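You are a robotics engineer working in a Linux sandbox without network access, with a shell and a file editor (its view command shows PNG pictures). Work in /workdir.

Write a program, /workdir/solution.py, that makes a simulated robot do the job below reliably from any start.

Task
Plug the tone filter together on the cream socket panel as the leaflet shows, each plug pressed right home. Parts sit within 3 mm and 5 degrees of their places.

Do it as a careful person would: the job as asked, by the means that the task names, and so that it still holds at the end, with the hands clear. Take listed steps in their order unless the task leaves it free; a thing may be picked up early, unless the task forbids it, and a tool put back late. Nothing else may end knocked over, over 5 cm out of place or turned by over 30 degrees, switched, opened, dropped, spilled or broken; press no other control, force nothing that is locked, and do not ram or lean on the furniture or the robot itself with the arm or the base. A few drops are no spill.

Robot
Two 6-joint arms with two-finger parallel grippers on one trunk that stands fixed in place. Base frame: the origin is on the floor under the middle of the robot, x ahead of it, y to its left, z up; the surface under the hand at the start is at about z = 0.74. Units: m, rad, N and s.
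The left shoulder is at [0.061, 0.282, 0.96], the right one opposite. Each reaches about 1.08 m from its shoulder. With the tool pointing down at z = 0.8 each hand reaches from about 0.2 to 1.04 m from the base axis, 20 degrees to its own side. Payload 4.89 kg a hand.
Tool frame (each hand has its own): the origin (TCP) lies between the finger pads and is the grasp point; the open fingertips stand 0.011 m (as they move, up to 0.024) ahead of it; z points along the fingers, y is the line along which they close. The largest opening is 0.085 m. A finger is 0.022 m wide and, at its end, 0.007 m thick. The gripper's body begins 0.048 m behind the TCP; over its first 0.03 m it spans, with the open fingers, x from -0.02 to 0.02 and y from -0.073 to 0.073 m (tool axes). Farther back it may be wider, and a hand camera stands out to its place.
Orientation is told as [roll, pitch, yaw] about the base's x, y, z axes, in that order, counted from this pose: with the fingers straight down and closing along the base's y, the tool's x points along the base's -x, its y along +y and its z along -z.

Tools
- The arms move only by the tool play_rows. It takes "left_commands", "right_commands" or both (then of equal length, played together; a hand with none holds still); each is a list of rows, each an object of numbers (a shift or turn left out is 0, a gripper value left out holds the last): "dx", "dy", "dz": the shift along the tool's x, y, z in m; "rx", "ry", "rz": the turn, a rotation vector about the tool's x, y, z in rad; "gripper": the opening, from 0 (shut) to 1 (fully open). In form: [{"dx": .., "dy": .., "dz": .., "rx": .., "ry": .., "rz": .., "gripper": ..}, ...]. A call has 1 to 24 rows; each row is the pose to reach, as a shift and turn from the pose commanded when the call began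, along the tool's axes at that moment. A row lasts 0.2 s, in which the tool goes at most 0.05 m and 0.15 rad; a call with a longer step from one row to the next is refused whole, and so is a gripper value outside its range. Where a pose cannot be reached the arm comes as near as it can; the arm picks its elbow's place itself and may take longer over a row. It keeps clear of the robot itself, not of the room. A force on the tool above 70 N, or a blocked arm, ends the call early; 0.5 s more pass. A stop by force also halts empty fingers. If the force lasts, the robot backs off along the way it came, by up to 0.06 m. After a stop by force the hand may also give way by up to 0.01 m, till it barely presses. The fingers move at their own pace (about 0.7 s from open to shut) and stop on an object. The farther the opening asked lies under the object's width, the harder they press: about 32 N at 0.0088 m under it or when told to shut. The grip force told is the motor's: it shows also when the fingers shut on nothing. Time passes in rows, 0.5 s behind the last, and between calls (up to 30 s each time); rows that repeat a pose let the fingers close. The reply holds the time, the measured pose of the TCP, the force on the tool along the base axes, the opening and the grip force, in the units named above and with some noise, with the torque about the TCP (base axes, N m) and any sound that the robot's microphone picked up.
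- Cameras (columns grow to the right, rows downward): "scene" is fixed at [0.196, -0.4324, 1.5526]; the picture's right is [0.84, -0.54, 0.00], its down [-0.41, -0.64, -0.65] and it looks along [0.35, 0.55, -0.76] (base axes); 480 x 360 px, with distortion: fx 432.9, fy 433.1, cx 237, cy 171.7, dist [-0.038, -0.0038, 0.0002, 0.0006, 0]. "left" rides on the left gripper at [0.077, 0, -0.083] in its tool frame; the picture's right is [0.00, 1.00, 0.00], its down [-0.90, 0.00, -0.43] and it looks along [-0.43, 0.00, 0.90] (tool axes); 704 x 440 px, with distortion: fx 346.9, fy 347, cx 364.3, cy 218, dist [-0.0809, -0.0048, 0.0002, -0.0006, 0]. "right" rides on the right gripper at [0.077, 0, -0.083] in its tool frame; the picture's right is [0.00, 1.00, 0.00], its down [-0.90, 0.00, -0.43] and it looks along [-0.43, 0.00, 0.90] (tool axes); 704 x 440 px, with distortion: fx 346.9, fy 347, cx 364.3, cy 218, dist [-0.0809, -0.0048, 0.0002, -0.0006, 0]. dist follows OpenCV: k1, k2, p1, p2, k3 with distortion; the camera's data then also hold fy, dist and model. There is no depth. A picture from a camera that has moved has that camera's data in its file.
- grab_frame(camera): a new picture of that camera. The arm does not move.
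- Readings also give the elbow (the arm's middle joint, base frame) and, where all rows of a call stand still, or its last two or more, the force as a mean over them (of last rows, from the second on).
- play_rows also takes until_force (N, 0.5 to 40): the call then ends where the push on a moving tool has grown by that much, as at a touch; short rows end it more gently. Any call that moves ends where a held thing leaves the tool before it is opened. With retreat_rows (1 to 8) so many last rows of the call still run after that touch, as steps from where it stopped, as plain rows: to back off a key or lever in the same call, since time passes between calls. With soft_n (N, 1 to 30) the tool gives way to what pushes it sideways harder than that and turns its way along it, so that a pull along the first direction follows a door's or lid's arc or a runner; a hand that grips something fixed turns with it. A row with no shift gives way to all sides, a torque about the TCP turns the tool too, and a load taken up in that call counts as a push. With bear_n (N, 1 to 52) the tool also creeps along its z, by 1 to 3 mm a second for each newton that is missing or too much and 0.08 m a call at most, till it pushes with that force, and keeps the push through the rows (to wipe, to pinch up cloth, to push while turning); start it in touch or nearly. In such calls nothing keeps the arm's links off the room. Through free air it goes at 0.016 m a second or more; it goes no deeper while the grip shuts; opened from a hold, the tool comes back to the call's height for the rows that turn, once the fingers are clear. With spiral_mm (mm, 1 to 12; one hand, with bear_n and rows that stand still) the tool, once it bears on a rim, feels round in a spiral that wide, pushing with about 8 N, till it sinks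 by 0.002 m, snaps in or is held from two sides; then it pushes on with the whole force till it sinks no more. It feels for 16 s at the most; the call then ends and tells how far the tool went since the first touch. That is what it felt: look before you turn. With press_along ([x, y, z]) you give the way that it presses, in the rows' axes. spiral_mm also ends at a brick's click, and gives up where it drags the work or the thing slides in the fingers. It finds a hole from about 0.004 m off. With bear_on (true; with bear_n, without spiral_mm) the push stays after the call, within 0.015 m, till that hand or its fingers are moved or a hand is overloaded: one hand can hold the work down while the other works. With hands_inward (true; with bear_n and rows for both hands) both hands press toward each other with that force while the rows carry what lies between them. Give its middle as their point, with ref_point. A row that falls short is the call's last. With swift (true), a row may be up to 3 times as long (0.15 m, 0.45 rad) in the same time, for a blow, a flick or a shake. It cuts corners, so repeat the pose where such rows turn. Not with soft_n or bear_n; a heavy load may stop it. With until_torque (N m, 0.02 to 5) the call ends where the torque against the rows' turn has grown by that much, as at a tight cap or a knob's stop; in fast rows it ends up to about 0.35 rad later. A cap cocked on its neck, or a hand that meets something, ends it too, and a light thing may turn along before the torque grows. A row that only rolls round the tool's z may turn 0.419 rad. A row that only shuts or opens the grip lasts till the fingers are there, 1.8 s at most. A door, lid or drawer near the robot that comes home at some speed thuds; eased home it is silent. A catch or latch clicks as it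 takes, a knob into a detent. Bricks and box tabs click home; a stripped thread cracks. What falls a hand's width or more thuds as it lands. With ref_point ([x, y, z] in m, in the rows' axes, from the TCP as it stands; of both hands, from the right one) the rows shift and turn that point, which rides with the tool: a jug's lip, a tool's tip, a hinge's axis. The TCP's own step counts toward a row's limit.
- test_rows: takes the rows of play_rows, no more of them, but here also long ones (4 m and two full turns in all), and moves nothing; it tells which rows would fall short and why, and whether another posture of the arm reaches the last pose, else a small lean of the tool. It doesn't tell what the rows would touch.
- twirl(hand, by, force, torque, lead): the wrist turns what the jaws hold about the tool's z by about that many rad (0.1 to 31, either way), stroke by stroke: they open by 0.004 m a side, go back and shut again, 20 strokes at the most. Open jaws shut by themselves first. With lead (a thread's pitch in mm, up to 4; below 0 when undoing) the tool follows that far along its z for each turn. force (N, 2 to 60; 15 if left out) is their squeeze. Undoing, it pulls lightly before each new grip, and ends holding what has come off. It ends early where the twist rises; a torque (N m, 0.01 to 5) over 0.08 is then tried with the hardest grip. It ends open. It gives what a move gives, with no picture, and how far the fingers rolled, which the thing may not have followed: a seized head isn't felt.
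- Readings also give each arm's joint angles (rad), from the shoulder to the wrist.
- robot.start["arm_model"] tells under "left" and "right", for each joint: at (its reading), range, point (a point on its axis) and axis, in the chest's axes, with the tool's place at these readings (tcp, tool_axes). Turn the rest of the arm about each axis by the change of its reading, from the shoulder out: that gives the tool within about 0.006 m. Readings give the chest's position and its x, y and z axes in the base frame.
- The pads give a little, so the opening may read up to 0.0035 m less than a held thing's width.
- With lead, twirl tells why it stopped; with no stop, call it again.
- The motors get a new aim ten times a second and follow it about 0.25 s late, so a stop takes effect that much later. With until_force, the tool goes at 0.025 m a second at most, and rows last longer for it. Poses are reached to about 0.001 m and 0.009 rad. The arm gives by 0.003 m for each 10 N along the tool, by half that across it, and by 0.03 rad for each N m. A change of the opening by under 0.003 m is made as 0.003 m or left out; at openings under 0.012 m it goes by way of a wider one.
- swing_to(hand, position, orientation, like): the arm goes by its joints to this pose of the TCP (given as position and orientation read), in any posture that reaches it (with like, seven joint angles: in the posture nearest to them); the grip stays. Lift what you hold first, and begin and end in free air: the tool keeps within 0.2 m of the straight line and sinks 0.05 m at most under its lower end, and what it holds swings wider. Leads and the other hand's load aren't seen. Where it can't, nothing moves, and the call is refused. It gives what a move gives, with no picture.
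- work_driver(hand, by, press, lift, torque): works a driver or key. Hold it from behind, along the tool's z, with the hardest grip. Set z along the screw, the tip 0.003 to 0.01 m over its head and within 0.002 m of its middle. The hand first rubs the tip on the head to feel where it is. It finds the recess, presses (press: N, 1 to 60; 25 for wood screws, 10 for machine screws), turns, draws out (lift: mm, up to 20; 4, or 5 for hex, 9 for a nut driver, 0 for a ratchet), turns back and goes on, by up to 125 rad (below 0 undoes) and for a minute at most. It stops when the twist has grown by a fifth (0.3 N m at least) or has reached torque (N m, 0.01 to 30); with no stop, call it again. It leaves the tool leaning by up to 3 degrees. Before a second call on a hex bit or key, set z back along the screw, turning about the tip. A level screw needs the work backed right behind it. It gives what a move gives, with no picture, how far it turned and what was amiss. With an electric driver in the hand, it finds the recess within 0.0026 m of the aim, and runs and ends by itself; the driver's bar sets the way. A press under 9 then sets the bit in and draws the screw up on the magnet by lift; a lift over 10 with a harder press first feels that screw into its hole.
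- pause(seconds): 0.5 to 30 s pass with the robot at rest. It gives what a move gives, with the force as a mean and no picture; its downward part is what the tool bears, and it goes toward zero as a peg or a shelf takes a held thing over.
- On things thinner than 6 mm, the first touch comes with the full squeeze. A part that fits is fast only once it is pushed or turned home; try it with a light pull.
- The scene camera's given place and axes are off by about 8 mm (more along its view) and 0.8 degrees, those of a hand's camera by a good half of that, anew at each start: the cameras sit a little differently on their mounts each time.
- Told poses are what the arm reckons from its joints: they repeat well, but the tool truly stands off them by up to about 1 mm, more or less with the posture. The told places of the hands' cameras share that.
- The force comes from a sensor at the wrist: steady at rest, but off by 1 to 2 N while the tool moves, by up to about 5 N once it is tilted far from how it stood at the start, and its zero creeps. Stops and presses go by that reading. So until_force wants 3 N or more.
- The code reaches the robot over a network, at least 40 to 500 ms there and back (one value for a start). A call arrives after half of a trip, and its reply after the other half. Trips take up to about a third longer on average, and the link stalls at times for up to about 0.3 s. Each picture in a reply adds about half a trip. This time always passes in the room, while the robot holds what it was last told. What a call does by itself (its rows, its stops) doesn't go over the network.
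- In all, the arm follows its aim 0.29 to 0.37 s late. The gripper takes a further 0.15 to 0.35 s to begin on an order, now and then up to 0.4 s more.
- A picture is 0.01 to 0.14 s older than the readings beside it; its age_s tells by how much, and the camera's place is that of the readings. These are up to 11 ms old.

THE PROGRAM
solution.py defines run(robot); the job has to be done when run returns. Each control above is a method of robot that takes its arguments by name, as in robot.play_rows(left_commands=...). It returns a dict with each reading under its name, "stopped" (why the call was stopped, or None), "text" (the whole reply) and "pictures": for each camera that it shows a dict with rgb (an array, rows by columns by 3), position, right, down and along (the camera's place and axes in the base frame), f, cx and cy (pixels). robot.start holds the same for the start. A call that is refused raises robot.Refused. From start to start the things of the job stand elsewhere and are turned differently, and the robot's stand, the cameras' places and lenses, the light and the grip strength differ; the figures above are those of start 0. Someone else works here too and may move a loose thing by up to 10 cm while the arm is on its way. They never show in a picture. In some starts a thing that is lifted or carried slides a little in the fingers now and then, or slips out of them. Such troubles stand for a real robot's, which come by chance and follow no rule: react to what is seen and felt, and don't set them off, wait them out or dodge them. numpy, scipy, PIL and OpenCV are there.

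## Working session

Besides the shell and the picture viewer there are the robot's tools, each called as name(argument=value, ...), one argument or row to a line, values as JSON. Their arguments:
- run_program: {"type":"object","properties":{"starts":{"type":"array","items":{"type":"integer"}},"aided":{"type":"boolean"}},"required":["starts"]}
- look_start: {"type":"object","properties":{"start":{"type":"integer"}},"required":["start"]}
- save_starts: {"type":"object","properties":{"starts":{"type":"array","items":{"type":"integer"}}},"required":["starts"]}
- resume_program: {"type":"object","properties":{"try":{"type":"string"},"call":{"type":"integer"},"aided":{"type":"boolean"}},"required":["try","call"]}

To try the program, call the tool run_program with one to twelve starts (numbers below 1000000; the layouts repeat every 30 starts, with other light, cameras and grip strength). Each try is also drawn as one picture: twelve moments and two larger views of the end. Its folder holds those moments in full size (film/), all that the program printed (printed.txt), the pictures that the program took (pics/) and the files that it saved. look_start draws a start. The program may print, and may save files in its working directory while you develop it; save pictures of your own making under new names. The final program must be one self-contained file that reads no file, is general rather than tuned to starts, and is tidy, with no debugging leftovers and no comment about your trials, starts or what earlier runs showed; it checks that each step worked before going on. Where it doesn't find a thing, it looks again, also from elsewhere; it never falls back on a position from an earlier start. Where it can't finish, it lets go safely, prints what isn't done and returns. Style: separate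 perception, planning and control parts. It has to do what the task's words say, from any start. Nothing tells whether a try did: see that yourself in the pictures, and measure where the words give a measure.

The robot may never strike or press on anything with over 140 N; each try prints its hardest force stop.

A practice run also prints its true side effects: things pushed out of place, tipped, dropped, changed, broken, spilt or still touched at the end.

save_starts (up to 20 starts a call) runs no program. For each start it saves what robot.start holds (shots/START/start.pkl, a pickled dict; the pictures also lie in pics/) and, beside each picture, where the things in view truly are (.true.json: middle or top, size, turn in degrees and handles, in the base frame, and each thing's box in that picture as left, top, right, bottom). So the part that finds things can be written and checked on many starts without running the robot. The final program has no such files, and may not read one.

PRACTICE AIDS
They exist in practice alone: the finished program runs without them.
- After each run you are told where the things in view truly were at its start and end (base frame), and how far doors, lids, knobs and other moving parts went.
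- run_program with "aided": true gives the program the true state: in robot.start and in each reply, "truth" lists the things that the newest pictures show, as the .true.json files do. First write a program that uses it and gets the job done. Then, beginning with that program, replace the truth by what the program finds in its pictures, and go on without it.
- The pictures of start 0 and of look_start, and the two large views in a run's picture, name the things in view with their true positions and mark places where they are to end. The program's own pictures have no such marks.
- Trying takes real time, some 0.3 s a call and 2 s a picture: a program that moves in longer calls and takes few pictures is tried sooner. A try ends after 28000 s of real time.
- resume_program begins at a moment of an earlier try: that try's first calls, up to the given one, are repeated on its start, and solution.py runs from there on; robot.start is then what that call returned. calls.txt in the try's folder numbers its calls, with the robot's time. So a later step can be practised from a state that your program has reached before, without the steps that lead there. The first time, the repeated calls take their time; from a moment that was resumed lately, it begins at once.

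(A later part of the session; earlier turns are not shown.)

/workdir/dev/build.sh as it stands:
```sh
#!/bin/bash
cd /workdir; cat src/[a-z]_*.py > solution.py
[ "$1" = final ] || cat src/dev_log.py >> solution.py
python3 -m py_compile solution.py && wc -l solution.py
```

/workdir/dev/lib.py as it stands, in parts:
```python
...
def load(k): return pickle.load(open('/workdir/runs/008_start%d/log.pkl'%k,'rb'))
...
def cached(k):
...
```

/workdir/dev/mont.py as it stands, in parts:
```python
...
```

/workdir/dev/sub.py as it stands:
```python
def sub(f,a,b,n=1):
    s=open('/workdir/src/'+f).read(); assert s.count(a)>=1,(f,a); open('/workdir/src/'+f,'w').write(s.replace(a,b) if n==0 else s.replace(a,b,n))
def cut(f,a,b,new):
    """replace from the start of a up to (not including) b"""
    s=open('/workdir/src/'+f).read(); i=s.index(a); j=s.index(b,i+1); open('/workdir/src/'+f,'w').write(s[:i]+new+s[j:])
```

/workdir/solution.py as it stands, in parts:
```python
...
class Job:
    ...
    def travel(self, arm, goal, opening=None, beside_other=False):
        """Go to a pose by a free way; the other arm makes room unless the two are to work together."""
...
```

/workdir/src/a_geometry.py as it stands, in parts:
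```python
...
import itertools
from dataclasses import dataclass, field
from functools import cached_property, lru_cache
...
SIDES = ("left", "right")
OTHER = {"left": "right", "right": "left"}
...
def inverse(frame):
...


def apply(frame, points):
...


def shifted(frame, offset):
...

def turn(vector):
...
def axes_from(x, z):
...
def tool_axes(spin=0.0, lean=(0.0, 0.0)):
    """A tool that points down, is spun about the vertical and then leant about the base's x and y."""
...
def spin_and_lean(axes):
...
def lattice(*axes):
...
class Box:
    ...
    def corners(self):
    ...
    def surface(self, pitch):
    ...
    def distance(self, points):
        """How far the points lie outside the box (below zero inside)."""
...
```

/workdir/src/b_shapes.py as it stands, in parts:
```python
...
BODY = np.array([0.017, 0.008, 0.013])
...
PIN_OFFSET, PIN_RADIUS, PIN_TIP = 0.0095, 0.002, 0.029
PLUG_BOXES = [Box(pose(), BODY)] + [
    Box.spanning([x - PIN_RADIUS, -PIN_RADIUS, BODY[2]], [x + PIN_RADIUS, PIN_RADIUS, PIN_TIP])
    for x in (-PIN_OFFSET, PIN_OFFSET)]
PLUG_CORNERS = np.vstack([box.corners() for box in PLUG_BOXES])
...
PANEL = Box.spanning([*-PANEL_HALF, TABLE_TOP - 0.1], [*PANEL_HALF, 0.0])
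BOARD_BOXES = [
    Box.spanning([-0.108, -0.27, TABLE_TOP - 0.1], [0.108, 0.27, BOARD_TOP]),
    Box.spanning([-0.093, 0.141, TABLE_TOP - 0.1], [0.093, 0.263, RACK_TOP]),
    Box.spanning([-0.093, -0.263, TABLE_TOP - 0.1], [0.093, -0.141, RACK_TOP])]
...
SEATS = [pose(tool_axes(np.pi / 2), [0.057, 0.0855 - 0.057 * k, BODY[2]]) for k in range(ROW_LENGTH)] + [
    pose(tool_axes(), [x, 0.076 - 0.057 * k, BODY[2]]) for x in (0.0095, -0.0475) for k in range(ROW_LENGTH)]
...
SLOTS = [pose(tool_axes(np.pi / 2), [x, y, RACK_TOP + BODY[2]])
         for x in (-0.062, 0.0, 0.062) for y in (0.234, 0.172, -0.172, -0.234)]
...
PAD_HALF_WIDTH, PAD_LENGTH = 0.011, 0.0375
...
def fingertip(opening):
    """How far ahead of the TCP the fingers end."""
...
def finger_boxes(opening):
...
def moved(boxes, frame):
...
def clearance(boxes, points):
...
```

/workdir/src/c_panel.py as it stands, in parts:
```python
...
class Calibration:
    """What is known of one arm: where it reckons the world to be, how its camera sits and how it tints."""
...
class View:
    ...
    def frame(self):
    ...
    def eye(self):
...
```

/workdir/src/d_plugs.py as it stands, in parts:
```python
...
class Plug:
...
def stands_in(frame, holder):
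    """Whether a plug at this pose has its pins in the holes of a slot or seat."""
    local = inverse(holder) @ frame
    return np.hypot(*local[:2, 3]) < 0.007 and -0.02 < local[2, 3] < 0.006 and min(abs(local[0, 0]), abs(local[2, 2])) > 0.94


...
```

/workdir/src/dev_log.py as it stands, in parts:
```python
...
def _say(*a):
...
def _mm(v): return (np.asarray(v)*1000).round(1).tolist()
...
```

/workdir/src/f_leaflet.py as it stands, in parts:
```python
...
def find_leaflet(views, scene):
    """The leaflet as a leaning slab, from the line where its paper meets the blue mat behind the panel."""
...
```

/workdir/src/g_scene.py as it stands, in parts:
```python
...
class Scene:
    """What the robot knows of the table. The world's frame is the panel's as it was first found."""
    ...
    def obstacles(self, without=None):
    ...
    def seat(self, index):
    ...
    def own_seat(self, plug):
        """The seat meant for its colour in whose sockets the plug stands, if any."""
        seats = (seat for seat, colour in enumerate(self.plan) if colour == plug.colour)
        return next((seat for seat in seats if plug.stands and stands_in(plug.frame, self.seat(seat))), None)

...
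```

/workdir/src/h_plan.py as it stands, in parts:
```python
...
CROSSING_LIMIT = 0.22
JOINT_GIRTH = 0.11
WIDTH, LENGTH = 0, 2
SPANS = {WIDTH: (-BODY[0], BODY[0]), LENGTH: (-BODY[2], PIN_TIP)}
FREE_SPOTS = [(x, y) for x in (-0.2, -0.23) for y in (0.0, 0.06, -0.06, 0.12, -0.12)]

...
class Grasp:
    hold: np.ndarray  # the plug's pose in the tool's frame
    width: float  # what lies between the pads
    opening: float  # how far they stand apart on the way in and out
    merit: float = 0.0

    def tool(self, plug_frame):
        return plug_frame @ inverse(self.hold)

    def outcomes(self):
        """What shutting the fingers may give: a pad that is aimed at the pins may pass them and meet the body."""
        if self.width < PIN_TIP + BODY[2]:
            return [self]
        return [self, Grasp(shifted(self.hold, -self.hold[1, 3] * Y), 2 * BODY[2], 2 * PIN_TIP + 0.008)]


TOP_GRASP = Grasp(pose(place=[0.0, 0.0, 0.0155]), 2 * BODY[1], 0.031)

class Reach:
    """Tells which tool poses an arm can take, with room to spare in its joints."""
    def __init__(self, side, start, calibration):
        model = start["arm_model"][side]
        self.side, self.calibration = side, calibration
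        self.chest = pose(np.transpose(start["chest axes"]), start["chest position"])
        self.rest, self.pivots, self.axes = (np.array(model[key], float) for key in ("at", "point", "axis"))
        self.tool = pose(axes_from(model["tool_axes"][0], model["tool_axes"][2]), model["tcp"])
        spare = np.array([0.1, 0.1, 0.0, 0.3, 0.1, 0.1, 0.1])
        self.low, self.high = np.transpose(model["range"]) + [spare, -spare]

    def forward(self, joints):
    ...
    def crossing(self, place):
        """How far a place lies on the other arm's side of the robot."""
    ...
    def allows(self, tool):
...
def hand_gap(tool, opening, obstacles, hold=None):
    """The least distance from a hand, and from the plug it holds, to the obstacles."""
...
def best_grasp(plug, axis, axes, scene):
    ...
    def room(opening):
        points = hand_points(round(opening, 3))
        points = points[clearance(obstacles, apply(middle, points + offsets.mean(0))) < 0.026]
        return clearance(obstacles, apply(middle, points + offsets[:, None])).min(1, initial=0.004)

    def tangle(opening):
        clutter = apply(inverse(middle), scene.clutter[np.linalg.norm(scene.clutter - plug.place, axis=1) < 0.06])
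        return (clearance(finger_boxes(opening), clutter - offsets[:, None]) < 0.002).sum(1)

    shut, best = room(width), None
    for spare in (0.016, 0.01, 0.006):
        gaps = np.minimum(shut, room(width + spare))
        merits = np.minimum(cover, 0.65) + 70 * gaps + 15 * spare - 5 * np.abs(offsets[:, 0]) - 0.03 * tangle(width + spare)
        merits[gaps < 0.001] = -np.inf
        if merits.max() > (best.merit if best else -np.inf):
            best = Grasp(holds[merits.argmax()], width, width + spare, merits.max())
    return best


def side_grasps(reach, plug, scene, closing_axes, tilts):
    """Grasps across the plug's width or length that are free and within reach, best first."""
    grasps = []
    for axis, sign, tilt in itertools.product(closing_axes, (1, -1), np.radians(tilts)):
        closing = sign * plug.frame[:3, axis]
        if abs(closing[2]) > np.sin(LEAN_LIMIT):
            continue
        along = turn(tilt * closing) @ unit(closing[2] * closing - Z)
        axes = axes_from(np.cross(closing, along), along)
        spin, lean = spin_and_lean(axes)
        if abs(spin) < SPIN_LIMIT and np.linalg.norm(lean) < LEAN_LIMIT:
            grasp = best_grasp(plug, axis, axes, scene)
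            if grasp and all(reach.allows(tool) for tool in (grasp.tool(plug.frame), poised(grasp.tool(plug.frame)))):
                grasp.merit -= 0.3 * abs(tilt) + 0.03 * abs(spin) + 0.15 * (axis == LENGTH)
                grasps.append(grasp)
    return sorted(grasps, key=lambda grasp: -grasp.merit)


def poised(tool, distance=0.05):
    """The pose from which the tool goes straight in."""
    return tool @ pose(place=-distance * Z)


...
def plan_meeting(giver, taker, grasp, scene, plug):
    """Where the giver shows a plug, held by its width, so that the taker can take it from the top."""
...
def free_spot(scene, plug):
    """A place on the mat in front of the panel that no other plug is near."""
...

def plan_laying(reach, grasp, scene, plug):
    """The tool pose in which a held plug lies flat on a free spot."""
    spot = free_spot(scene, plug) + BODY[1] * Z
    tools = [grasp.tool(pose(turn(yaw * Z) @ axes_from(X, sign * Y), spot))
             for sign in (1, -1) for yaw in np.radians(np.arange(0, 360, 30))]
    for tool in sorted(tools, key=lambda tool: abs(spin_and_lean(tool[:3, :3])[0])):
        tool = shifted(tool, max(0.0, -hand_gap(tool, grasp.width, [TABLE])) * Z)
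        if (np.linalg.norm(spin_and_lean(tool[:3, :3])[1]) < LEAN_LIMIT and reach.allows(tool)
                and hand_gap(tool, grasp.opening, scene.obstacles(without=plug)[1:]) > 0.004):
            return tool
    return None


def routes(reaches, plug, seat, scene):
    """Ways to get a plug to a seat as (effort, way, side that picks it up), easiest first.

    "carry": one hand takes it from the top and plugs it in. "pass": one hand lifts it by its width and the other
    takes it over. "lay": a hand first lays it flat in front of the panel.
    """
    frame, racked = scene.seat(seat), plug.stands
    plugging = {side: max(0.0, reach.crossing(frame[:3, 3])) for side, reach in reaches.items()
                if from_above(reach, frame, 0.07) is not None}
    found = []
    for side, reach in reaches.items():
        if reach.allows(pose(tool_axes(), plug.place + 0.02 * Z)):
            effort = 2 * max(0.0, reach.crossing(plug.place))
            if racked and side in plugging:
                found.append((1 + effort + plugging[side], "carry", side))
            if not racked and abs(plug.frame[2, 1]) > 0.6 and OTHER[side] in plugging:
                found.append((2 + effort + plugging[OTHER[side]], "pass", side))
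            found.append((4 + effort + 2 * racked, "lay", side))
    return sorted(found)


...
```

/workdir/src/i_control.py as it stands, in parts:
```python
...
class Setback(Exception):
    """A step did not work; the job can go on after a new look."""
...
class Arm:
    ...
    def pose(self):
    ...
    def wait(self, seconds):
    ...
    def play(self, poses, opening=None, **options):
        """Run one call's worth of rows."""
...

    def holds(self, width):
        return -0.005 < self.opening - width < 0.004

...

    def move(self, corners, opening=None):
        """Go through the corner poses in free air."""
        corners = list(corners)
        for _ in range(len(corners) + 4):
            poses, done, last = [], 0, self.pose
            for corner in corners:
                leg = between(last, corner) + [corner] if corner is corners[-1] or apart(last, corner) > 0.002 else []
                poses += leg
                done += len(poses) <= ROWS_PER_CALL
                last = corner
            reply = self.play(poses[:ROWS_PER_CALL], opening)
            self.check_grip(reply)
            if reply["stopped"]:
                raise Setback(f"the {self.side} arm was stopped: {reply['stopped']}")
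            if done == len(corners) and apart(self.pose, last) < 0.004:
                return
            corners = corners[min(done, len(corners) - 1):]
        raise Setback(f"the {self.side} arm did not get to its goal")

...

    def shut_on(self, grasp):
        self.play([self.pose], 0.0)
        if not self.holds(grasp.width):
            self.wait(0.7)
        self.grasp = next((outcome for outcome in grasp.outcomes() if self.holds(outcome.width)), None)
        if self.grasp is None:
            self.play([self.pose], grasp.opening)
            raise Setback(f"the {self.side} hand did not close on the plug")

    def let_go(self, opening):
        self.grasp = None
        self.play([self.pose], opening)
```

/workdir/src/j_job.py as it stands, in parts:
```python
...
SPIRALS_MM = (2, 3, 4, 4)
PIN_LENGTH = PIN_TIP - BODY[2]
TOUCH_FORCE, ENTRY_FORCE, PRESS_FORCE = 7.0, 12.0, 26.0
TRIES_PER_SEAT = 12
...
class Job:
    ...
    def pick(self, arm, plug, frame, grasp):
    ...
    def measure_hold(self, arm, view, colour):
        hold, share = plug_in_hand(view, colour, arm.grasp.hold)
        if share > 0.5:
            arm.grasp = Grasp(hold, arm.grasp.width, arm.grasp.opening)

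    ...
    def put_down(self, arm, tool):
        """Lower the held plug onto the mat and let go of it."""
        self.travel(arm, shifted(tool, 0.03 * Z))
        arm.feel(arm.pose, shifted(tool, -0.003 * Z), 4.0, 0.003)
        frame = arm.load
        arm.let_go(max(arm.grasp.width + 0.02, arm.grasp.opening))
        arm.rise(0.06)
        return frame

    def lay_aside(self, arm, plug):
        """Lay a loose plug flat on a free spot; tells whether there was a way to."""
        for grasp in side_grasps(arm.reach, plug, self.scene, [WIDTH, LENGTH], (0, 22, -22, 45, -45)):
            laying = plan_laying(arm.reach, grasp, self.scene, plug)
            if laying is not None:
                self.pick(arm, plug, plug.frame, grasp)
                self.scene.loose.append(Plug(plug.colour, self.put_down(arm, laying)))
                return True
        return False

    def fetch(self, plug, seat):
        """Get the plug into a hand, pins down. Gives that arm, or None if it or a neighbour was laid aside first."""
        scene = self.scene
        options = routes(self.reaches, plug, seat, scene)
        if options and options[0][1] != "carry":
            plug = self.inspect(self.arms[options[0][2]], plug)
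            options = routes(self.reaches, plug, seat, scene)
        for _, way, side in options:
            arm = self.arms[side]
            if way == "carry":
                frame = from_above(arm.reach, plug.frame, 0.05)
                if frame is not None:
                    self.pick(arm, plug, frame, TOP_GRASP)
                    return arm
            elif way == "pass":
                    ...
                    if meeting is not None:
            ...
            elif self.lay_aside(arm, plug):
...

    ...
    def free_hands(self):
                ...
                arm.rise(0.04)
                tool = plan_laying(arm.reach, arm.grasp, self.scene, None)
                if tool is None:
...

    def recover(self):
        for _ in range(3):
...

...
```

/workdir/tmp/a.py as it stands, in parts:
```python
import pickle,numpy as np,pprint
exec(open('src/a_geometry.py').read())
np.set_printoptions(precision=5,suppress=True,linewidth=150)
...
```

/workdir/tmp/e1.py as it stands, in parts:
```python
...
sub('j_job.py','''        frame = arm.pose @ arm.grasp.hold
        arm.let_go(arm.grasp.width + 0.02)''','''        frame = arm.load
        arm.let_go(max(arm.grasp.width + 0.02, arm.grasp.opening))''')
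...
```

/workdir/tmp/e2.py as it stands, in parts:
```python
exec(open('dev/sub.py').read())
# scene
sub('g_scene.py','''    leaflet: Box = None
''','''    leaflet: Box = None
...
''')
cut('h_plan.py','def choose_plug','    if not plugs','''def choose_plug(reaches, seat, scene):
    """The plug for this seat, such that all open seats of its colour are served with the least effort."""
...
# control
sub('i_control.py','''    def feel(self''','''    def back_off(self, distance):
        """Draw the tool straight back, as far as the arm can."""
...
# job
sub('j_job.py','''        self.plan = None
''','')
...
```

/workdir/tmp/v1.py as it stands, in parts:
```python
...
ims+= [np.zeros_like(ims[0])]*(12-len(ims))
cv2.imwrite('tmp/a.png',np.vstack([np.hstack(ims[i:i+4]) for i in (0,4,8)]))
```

```bash
cd /workdir; cat > tmp/e3.py <<'E'
exec(open('dev/sub.py').read())
sub('h_plan.py','''WIDTH, LENGTH = 0, 2
SPANS = {WIDTH: (-BODY[0], BODY[0]), LENGTH: (-BODY[2], PIN_TIP)}
''','''WIDTH, THICKNESS, LENGTH = range(3)
SPANS = {WIDTH: (-BODY[0], BODY[0]), THICKNESS: (-BODY[1], BODY[1]), LENGTH: (-BODY[2], PIN_TIP)}
FLAT = [axes_from(X, Y), axes_from(X, -Y)]
UPRIGHT = [axes_from(Z, X), axes_from(-Z, X), axes_from(X, Z)]
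''')
sub('h_plan.py','''        spare = np.array([0.1, 0.1, 0.0, 0.3, 0.1, 0.1, 0.1])
        self.low, self.high = np.transpose(model["range"]) + [spare, -spare]
''','''        self.low, self.high = np.transpose(model["range"]) + JOINT_SPARE
''')
sub('h_plan.py','''JOINT_GIRTH = 0.11
''','''JOINT_GIRTH = 0.11
JOINT_SPARE = np.array([[0.1, 0.1, 0.0, 0.3, 0.1, 0.1, 0.1], [-0.1, -0.1, 0.0, -0.15, -0.1, -0.1, -0.1]])
''')
sub('h_plan.py','''Grasps across the plug's width or length that''','''Grasps across these axes of the plug that''')
cut('h_plan.py','def plan_laying','    for tool in sorted(tools','''def plan_laying(reach, grasp, scene, plug, attitudes):
    """The tool pose in which a held plug rests on a free spot, in one of these attitudes."""
    spot = free_spot(scene, plug)
    tools = [grasp.tool(pose(turn(yaw * Z) @ axes, spot + np.abs(axes[2]) @ BODY * Z))
             for axes in attitudes for yaw in np.radians(np.arange(0, 360, 30))]
''')
sub('h_plan.py','''def routes(''','''def plan_laying_aside(reach, plug, scene):
    """A grasp and the tool pose that sets the plug down on a free spot: flat if that can be done, else upright."""
    tilts = (0, 22, -22, 45, -45)
    grasps = []
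    for attitudes, closing_axes in ((FLAT, [WIDTH, LENGTH]), (UPRIGHT, [THICKNESS])):
        grasps += side_grasps(reach, plug, scene, closing_axes, tilts)
        for grasp in sorted(grasps, key=lambda grasp: -grasp.merit):
            laying = plan_laying(reach, grasp, scene, plug, attitudes)
            if laying is not None:
                return grasp, laying
    return None


def routes(''')
sub('h_plan.py','''        if reach.allows(pose(tool_axes(), plug.place + 0.02 * Z)):
            effort = 2 * max(0.0, reach.crossing(plug.place))
''','''        upright, *leaning = (reach.allows(pose(tool_axes(0.0, (0.0, lean)), plug.place + 0.02 * Z)) for lean in (0.0, -0.5, 0.5))
        if upright or any(leaning):
            effort = 2 * max(0.0, reach.crossing(plug.place)) + (not upright)
''')
cut('j_job.py','    def lay_aside','    def fetch','''    def lay_aside(self, arm, plug):
        """Move a loose plug to a free spot; tells whether there was a way to."""
        planned = plan_laying_aside(arm.reach, plug, self.scene)
        if planned:
            grasp, laying = planned
            self.pick(arm, plug, plug.frame, grasp)
            self.scene.loose.append(Plug(plug.colour, self.put_down(arm, laying)))
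        return bool(planned)

''')
sub('j_job.py','plan_laying(arm.reach, arm.grasp, self.scene, None)','plan_laying(arm.reach, arm.grasp, self.scene, None, FLAT + UPRIGHT)')
E
python3 tmp/e3.py; dev/build.sh
cat > tmp/t20.py <<'E'
exec(open('dev/lib.py').read())
from scipy.optimize import minimize
st=pickle.load(open('shots/0/start.pkl','rb'))
PLAN='red blue black yellow green yellow blue yellow yellow black red green'.split()
V,cal=cached(2); sc=Scene(); LEAF=find_leaflet([v for tag,s,v,r in V if tag in('cal','foot')],sc)
rng=np.random.default_rng(int(sys.argv[1])); t0=time.time()
PTS=np.vstack([Box(pose(),BODY-0.0007).surface(0.005)]+[b.surface(0.005) for b in PLUG_BOXES[1:]])
def plan(R,sc,p,seat):
    for _,way,s in routes(R,p,seat,sc):
        if way=='pass':
            for g in side_grasps(R[s],p,sc,[WIDTH],(0,15,-15,30,-30)):
                if plan_meeting(R[s],R[OTHER[s]],g,sc,p) is not None: return 'pass',g,None
        elif way=='lay':
            r=plan_laying_aside(R[s],p,sc)
            if r: return 'lay',r[0],r[1]@r[0].hold
    return 'NONE',None,None
def settle(f,boxes):
    boxes=[b for b in boxes if b.distance(f[:3,3]*[1,1,0])<0.09]
    while clearance(boxes,apply(f,PTS)).min()>0.001: f=shifted(f,-0.001*Z)
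    for it in range(400):
        P=apply(f,PTS); d=clearance(boxes,P); P=P[d<0.0005]; d=d[d<0.0005]
        H=np.diag([1,1,0.3,2e-4,2e-4,2e-4])*1.0; g=np.array([0,0,-0.0002,0,0,0.])
        if len(P):
            n=np.stack([(clearance(boxes,P+e*1e-5)-d)/1e-5 for e in np.eye(3)],1); J=np.hstack([n,np.cross(P-f[:3,3],n)])
            x=np.zeros(6)
            for _ in range(4):
                a=(d+J@x)<0; x=np.linalg.solve(H+30*J[a].T@J[a],g-30*J[a].T@d[a])
        else: x=np.linalg.solve(H,g)
        f=pose(turn(x[3:])@f[:3,:3],f[:3,3]+x[:3])
        if it>10 and np.linalg.norm(x*[1,1,1,.02,.02,.02])<3e-5: break
    return f
cases=[]
while time.time()-t0<float(sys.argv[2]):
    c=[float(rng.choice([0.585,0.635,0.685,0.735])),float(rng.choice([-0.105,-0.055,-0.005,0.045])),0.783]
    R={s:Reach(s,st,Calibration(pose(place=c))) for s in SIDES}
    sc=Scene(leaflet=LEAF,plan=PLAN); n=rng.integers(12)
    sc.seated={k:Plug(PLAN[k],SEATS[k]) for k in range(n)}
    sc.loose=[Plug('red',f) for f in SLOTS if rng.random()<0.75*(1-n/12)]
    zone=rng.random()
    xy=rng.uniform([-0.1,-0.26],[0.1,0.26]) if zone<0.75 else rng.uniform([-0.2,-0.35],[0.13,0.35])
    f=settle(pose(Rotation.random(random_state=rng).as_matrix(),[*xy,0.055]),sc.obstacles())
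    p=Plug(PLAN[n],f); sc.loose.append(p); t=time.time()
    r,g,laid=plan(R,sc,p,n); r2=''
    if r=='lay' and abs(laid[2,1])<0.9:
        sc.loose[-1]=q=Plug(p.colour,laid); a,b,l2=plan(R,sc,q,n); r='up'; r2=a+('' if l2 is None else '%.1f'%l2[2,1])
    if r=='NONE': cases.append((c,n,[q.frame for q in sc.loose]))
    print(r,r2,(f[:3,3]*1000).round(),'up',f[2,:3].round(2),'n',n,'c',c[:2],'m%.2f'%(g.merit if g else 0),'t%.1f'%(time.time()-t),flush=True)
pickle.dump(cases,open('tmp/cases%s.pkl'%sys.argv[1],'wb'))
E
(OMP_NUM_THREADS=1 python3 tmp/t20.py 1 480 > tmp/o1.txt &  OMP_NUM_THREADS=1 python3 tmp/t20.py 2 480 > tmp/o2.txt; wait); cat tmp/o1.txt tmp/o2.txt | awk '{print $1}' | sort | uniq -c; grep -hE '^(NONE|up)' tmp/o?.txt | head -50
```

```text
1734 solution.py
     12 NONE
     66 lay
     90 pass
     15 up
NONE  [ 27. -66.   7.] up [-0. -1. -0.] n 10 c [0.685, 0.045] m0.00 t36.0
up lay-1.0 [-38. 177.  13.] up [0.12 0.   0.99] n 6 c [0.635, 0.045] m1.16 t8.2
up lay1.0 [ 81. -95.  16.] up [-1. -0. -0.] n 7 c [0.735, -0.055] m1.14 t8.4
up lay1.0 [108. 115. -16.] up [ 0.68 -0.35  0.65] n 3 c [0.635, 0.045] m0.75 t10.0
NONE  [-18. 216.  -1.] up [-0.  0.  1.] n 5 c [0.685, -0.105] m0.00 t12.6
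NONE  [ 77. -35.  16.] up [1. 0. 0.] n 11 c [0.735, -0.005] m0.00 t23.4
NONE  [  2. -68.  14.] up [-0.   -0.58  0.82] n 11 c [0.685, 0.045] m0.00 t27.2
up lay-1.0 [  61. -335.  -31.] up [0. 0. 1.] n 5 c [0.585, -0.055] m1.14 t3.0
NONE  [103.  74.  -3.] up [ 0.21 -0.19 -0.96] n 0 c [0.585, -0.055] m0.00 t16.9
up lay-1.0 [  16. -244.   -1.] up [0. 0. 1.] n 4 c [0.685, -0.005] m1.05 t10.9
up lay1.0 [  46. -230.    3.] up [ 1. -0. -0.] n 8 c [0.735, -0.005] m1.16 t6.9
up lay-1.0 [12. 52. 23.] up [-0.84 -0.12  0.53] n 6 c [0.585, 0.045] m0.95 t8.7
up lay1.0 [ 101. -299.  -26.] up [0.99 0.   0.1 ] n 1 c [0.735, -0.055] m1.13 t5.2
NONE  [80.  5. 13.] up [ 0.   -0.85  0.52] n 9 c [0.735, -0.005] m0.00 t17.9
up lay-1.0 [-100.  212.  -14.] up [0.91 0.   0.42] n 10 c [0.735, -0.055] m0.83 t6.6
up lay-1.0 [ 87. 159.   3.] up [-1. -0. -0.] n 5 c [0.635, 0.045] m1.16 t6.8
up lay-1.0 [-60.   3.  20.] up [-0.62  0.    0.79] n 11 c [0.735, -0.055] m0.43 t13.9
NONE  [116. -66. -28.] up [-0.48 -0.87 -0.07] n 4 c [0.585, -0.055] m0.00 t32.2
NONE  [ 108. -104.  -18.] up [ 0.99 -0.15  0.05] n 6 c [0.635, 0.045] m0.00 t25.2
NONE  [ 70. -47.  27.] up [-0.   -0.44 -0.9 ] n 10 c [0.735, -0.055] m0.00 t22.8
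up lay-1.0 [ 99. 140. -10.] up [ 0.17 -0.08  0.98] n 7 c [0.635, -0.105] m0.72 t15.8
NONE  [24. 95. 16.] up [-1.  0. -0.] n 9 c [0.685, -0.105] m0.00 t18.6
up lay-1.0 [  94. -248.   -2.] up [-0.82 -0.52 -0.26] n 10 c [0.735, -0.005] m0.85 t3.9
up lay1.0 [ 70. 348. -27.] up [ 1.  0. -0.] n 9 c [0.585, 0.045] m1.14 t3.2
NONE  [37.  5. 17.] up [1.   0.   0.05] n 8 c [0.685, -0.005] m0.00 t26.7
up lay1.0 [36. 98. 16.] up [ 1. -0.  0.] n 8 c [0.635, -0.005] m0.12 t10.7
NONE  [ 13. 131. -19.] up [-0.2   0.    0.98] n 2 c [0.685, 0.045] m0.00 t18.7
```

```bash
cd /workdir; cat > tmp/v2.py <<'E'
exec(open('dev/lib.py').read())
cases=pickle.load(open('tmp/cases1.pkl','rb'))+pickle.load(open('tmp/cases2.pkl','rb'))
ims=[]
for c,n,fr in cases:
    im=np.full((300,300,3),255,np.uint8); p=fr[-1][:3,3]
    def px(P): return np.stack([150-(P[:,1]-p[1])*2000,150-(P[:,0]-p[0])*2000],1).astype(np.int32)
    def poly(b,col): cv2.fillConvexPoly(im,cv2.convexHull(px(b.corners())),col)
    for b,col in zip(BOARD_BOXES+[PANEL],[(180,210,230),(120,160,200),(120,160,200),(220,235,235)]): poly(b,col)
    for f in SEATS[:n]+fr[:-1]: poly(Box(f,BODY),(90,90,90))
    for b in moved(PLUG_BOXES,fr[-1])[::-1]: poly(b,(0,0,220))
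    cs=px(Box(fr[-1],BODY).corners())
    for i in range(8):
        for j in (1,2,4):
            if i&j==0: cv2.line(im,tuple(map(int,cs[i])),tuple(map(int,cs[i|j])),(0,0,0),1)
    cv2.putText(im,'%s z%d'%(fr[-1][2,:3].round(1),p[2]*1000),(5,15),0,0.5,(0,0,0),1); cv2.rectangle(im,(0,0),(299,299),(0,0,0)); ims.append(im)
ims+=[ims[0]*0]*(-len(ims)%4)
cv2.imwrite('tmp/a.png',np.vstack([np.hstack(ims[i:i+4]) for i in range(0,len(ims),4)]))
E
python3 tmp/v2.py
```

```text
(no output)
```

View /workdir/tmp/a.png

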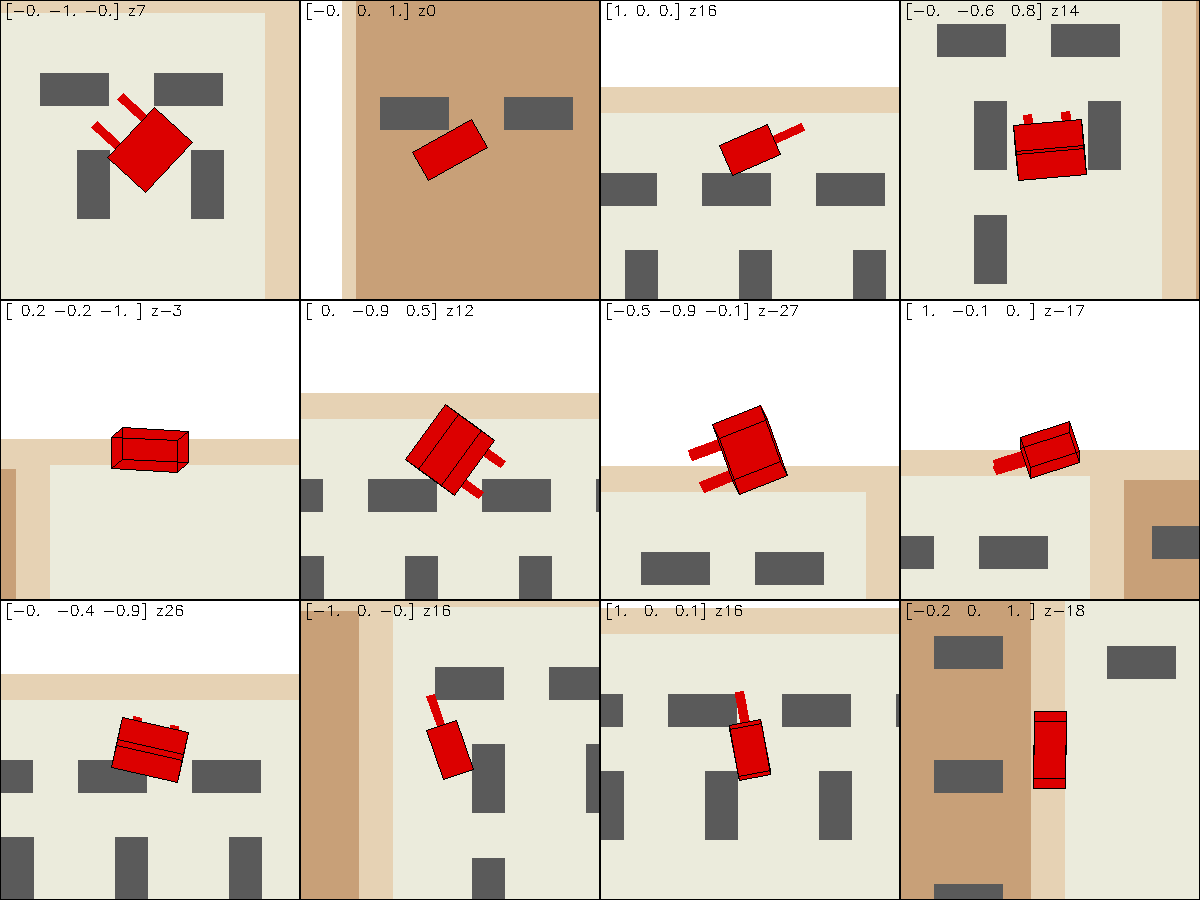

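```bash
cd /workdir; cat > tmp/e4.py <<'E'
exec(open('dev/sub.py').read())
sub('h_plan.py','''WIDTH, THICKNESS, LENGTH = range(3)
SPANS = {WIDTH: (-BODY[0], BODY[0]), THICKNESS: (-BODY[1], BODY[1]), LENGTH: (-BODY[2], PIN_TIP)}
FLAT = [axes_from(X, Y), axes_from(X, -Y)]
UPRIGHT = [axes_from(Z, X), axes_from(-Z, X), axes_from(X, Z)]
''','''WIDTH, LENGTH = 0, 2
SPANS = {WIDTH: (-BODY[0], BODY[0]), LENGTH: (-BODY[2], PIN_TIP)}
FLAT = [axes_from(X, Y), axes_from(X, -Y)]
''')
cut('h_plan.py','    merit: float = 0.0','TOP_GRASP =','''    merit: float = 0.0
    slack: float = 0.005  # how much closer than the width they may come with the plug still between them

    def tool(self, plug_frame):
        return plug_frame @ inverse(self.hold)


''')
sub('h_plan.py','''    shut, best = room(width), None
''','''    shut, best = room(width), None
    slack = 0.005 + (axis == LENGTH) * PIN_LENGTH
''')
sub('h_plan.py','width + spare, merits.max())','width + spare, merits.max(), slack)')
sub('b_shapes.py','''PLUG_BOXES = ''','''PIN_LENGTH = PIN_TIP - BODY[2]
PLUG_BOXES = ''')
sub('j_job.py','''PIN_LENGTH = PIN_TIP - BODY[2]
''','')
cut('h_plan.py','def side_grasps','def side_grasps(' if False else '    """Grasps across','''def can_pick(reach, tool):
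    return reach.allows(tool) and reach.allows(poised(tool))


def side_grasps(reach, plug, scene, closing_axes, tilts):
''')
sub('h_plan.py','''Grasps across these axes of the plug that''','''Grasps across the plug's width or length that''')
sub('h_plan.py','all(reach.allows(tool) for tool in (grasp.tool(plug.frame), poised(grasp.tool(plug.frame))))','can_pick(reach, grasp.tool(plug.frame))')
sub('h_plan.py','''def poised(''','''def rough_grasp(plug, axes, obstacles):
    """The best way to pinch a plug, square to it or not, with the tool turned like this, if there is room."""
    narrowest = 2 * BODY[1]
    tip, middle = fingertip(narrowest), pose(axes, plug.place)
    body, *pins = (apply(inverse(middle), box.surface(0.003)) for box in plug.boxes)
    offsets = lattice(np.arange(-0.016, 0.0161, 0.002), [0.0], np.arange(-0.016, 0.0081, 0.0015) - tip)

    def between_pads(points, margin):
        local = points - offsets[:, None]
        return (np.abs(local[..., 0]) < PAD_HALF_WIDTH + margin) & (local[..., 2] < tip + margin)

    shares = between_pads(body, -0.002).mean(1)
    offsets, shares = offsets[shares > 0.1], shares[shares > 0.1]
    points = np.vstack([body, *pins])
    across = np.where(between_pads(points, 0.002), points[:, 1], np.nan)
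    low, high = np.nanmin(across, axis=1), np.nanmax(across, axis=1)
    offsets[:, 1], openings = (low + high) / 2, high - low + 0.005

    jaws = np.vstack([box.surface(0.005) for box in finger_boxes(narrowest)[:4]])
    spread = np.sign(jaws) * Y * (openings[:, None, None] - narrowest) / 2
    gaps = np.min([clearance(obstacles, apply(middle, jaws + part * spread + offsets[:, None])).min(1) for part in (0.5, 1)], 0)
    squareness = np.abs(axes[:, 1] @ plug.frame[:3, :3]).max()
    merits = np.where(gaps > 0.0005, np.minimum(shares, 0.4) + 70 * np.minimum(gaps, 0.003) + 1.5 * squareness, -np.inf)
    best = merits.argmax()
    if np.isfinite(merits[best]):
        hold = inverse(middle @ pose(place=offsets[best])) @ plug.frame
        return Grasp(hold, high[best] - low[best], openings[best], merits[best], high[best] - low[best] - 0.002)
    return None


def rough_grasps(reach, plug, scene):
    """Grasps at any angle for a plug that is hemmed in, best first."""
    obstacles = scene.obstacles(without=plug)
    near = [box for box in obstacles if box.distance(plug.place) < 0.06]
    leans = [(0.0, 0.0), (0.4, 0.0), (-0.4, 0.0), (0.0, 0.4), (0.0, -0.4)]
    grasps = [rough_grasp(plug, tool_axes(spin, lean), near) for spin in np.radians(np.arange(-108, 109, 12)) for lean in leans]
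    for grasp in sorted(filter(None, grasps), key=lambda grasp: -grasp.merit):
        tool = grasp.tool(plug.frame)
        if hand_gap(tool, grasp.opening, obstacles) > 0.0003 and can_pick(reach, tool):
            yield grasp


def poised(''')
sub('h_plan.py','spot + np.abs(axes[2]) @ BODY * Z))','spot - (PLUG_CORNERS @ axes[2]).min() * Z))')
cut('h_plan.py','def plan_laying_aside','def routes(','''def plan_laying_aside(reach, plug, scene):
    """A grasp and the tool pose that sets the plug down on a free spot: flat if that can be done, else as it is."""
    ways = itertools.chain(
        ((grasp, FLAT) for grasp in side_grasps(reach, plug, scene, [WIDTH, LENGTH], (0, 22, -22, 45, -45))),
        ((grasp, [plug.frame[:3, :3]]) for grasp in rough_grasps(reach, plug, scene)))
    for grasp, attitudes in ways:
        laying = plan_laying(reach, grasp, scene, plug, attitudes)
        if laying is not None:
            return grasp, laying
    return None


''')
sub('h_plan.py','''    frame, racked = scene.seat(seat), plug.stands
''','''    frame, racked = scene.seat(seat), any(stands_in(plug.frame, holder) for holder in scene.holders)
''')
sub('d_plugs.py','min(abs(local[0, 0]), abs(local[2, 2])) > 0.94','min(abs(local[0, 0]), local[2, 2]) > 0.94')
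sub('g_scene.py','plug.stands and stands_in(','stands_in(')
cut('i_control.py','    def holds','    def move','''    def holds(self, grasp):
        return -grasp.slack < self.opening - grasp.width < 0.004

    def check_grip(self, reply):
        if self.grasp and reply["stopped"] and self.holds(self.grasp) and "force" not in reply["stopped"]:
            self.wait(1.0)
        if self.grasp and self.opening < self.grasp.width - self.grasp.slack:
            self.grasp = None
            raise Setback(f"the plug slipped out of the {self.side} hand")

''')
cut('i_control.py','    def shut_on','    def let_go','''    def shut_on(self, grasp):
        self.play([self.pose], 0.0)
        if not self.holds(grasp):
            self.wait(0.7)
        if not self.holds(grasp):
            self.play([self.pose], grasp.opening)
            raise Setback(f"the {self.side} hand did not close on the plug")
        self.grasp = grasp

''')
sub('j_job.py','arm.let_go(max(arm.grasp.width + 0.02, arm.grasp.opening))','arm.let_go(arm.grasp.width + 0.02)')
sub('j_job.py','arm.grasp = Grasp(hold, arm.grasp.width, arm.grasp.opening)','arm.grasp = replace(arm.grasp, hold=hold)')
sub('a_geometry.py','import dataclass, field','import dataclass, field, replace')
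cut('j_job.py','''                tool = plan_laying(arm.reach, arm.grasp, self.scene, None''','    def recover','''                tool = plan_laying(arm.reach, arm.grasp, self.scene, None, [*FLAT, arm.load[:3, :3]])
                if tool is None:
                    raise Setback(f"there is no place to put down what the {arm.side} hand holds")
                self.put_down(arm, tool)

''')
E
python3 tmp/e4.py; dev/build.sh; grep -n "stands_in\|\.stands" src/*.py
cat > tmp/t23.py <<'E'
exec(open('tmp/t20.py').read().split('cases=[]')[0])
cases=pickle.load(open('tmp/cases1.pkl','rb'))+pickle.load(open('tmp/cases2.pkl','rb'))
for c,n,fr in cases:
    R={s:Reach(s,st,Calibration(pose(place=c))) for s in SIDES}
    sc=Scene(leaflet=LEAF,plan=PLAN); sc.seated={k:Plug(PLAN[k],SEATS[k]) for k in range(n)}; sc.loose=[Plug('red',f) for f in fr]; p=sc.loose[-1]
    for s in SIDES:
        t=time.time(); g=next(rough_grasps(R[s],p,sc),None)
        if g: break
    print((p.place*1000).round(),p.frame[2,:3].round(1),*((s,'m%.2f'%g.merit,'w%.0f'%(g.width*1000),'hold',(g.hold[:3,3]*1000).round(),'closing',g.hold[1,:3].round(2),np.hstack(spin_and_lean(g.tool(p.frame)[:3,:3])).round(2),plan_laying(R[s],g,sc,p,[p.frame[:3,:3]]) is not None) if g else ('NONE',)),round(time.time()-t,1),flush=True)
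E
python3 tmp/t23.py 1
```

```text
1773 solution.py
src/d_plugs.py:130:def stands_in(frame, holder):
src/d_plugs.py:178:            if stands_in(frame, holder):
src/g_scene.py:41:        return next((seat for seat in seats if stands_in(plug.frame, self.seat(seat))), None)
src/g_scene.py:56:            carried += [plug for plug in self.loose if plug.stands]
src/h_plan.py:319:    frame, racked = scene.seat(seat), any(stands_in(plug.frame, holder) for holder in scene.holders)
[ 27. -66.   7.] [-0. -1. -0.] left m1.45 w33 hold [ 2.  4. 31.] closing [ 0.85 -0.37  0.37] [-1.88  0.   -0.4 ] True 13.3
[-18. 216.  -1.] [-0.  0.  1.] left m1.94 w37 hold [-10.  -0.  17.] closing [ 0.95 -0.3   0.  ] [0.21 0.   0.  ] True 9.5
[ 77. -35.  16.] [1. 0. 0.] left m2.04 w43 hold [ 8.  7. 16.] closing [ 0.   -0.2  -0.98] [ 0.21 -0.    0.  ] True 15.2
[  2. -68.  14.] [-0.  -0.6  0.8] left m1.89 w20 hold [ 0. -1. 22.] closing [-0.02  0.98  0.22] [-1.47  0.    0.4 ] True 14.7
[103.  74.  -3.] [ 0.2 -0.2 -1. ] left m2.06 w39 hold [ 6.  0. 16.] closing [-0.98  0.08  0.18] [-0.  -0.4  0. ] True 3.8
[80.  5. 13.] [ 0.  -0.9  0.5] left m1.80 w44 hold [16.  8. 22.] closing [ 0.16 -0.17 -0.97] [-0.42 -0.4  -0.  ] True 9.8
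[116. -66. -28.] [-0.5 -0.9 -0.1] left m1.90 w45 hold [ 2. -7. 22.] closing [ 0.12 -0.15  0.98] [ 0.21  0.   -0.  ] True 5.1
[ 108. -104.  -18.] [ 1.  -0.1  0. ] left m2.04 w43 hold [ 6. -7. 16.] closing [-0.    0.31  0.95] [-0.  0. -0.] True 8.8
[ 70. -47.  27.] [-0.  -0.4 -0.9] left m1.98 w38 hold [10.  0. 16.] closing [-0.98  0.19 -0.09] [ 0.  -0.  -0.4] True 11.4
[24. 95. 16.] [-1.  0. -0.] left m1.94 w42 hold [-14.  -8.  16.] closing [-0.   -0.03  1.  ] [-1.26  0.   -0.  ] True 14.6
[37.  5. 17.] [1.  0.  0.1] left m1.90 w43 hold [-6. -8. 34.] closing [-0.01  0.09  1.  ] [-1.47  0.4   0.  ] True 18.1
[ 13. 131. -19.] [-0.2  0.   1. ] left m1.73 w36 hold [-16.   1.  28.] closing [-0.98 -0.1  -0.16] [-1.47  0.4   0.  ] True 12.3
```

```bash
cd /workdir; cat > src/dev_drop.py <<'E'

# ---- dev: let plugs fall over the panel to practise the recovery
_insert=Job.insert; _D={}
def _dropping(self,arm,colour,seat):
    rng=_D.setdefault('rng',np.random.default_rng(int(abs(arm.calibration.offset[0,3])*1e7)))
    if seat>=2 and seat not in _D and rng.random()<0.42:
        _D[seat]=1
        for _ in range(20):
            p=SEATS[rng.integers(seat+1)][:3,3]+[*rng.normal(0,0.025,2),0.075]
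            tool=pose(tool_axes(rng.uniform(-1.5,1.5),rng.normal(0,0.15,2)),p)
            if arm.reach.allows(tool): break
        self.travel(arm,tool); arm.let_go(0.04); _say('  DROP at',_mm(p))
        raise Setback('let fall')
    return _insert(self,arm,colour,seat)
Job.insert=_dropping
E
cat > dev/build.sh <<'E'
#!/bin/bash
cd /workdir; cat src/[a-z]_*.py > solution.py
[ "$1" = final ] || cat src/dev_log.py >> solution.py
[ "$1" = drop ] && cat src/dev_drop.py >> solution.py
python3 -m py_compile solution.py && wc -l solution.py
E
dev/build.sh drop
```

```text
1788 solution.py
```

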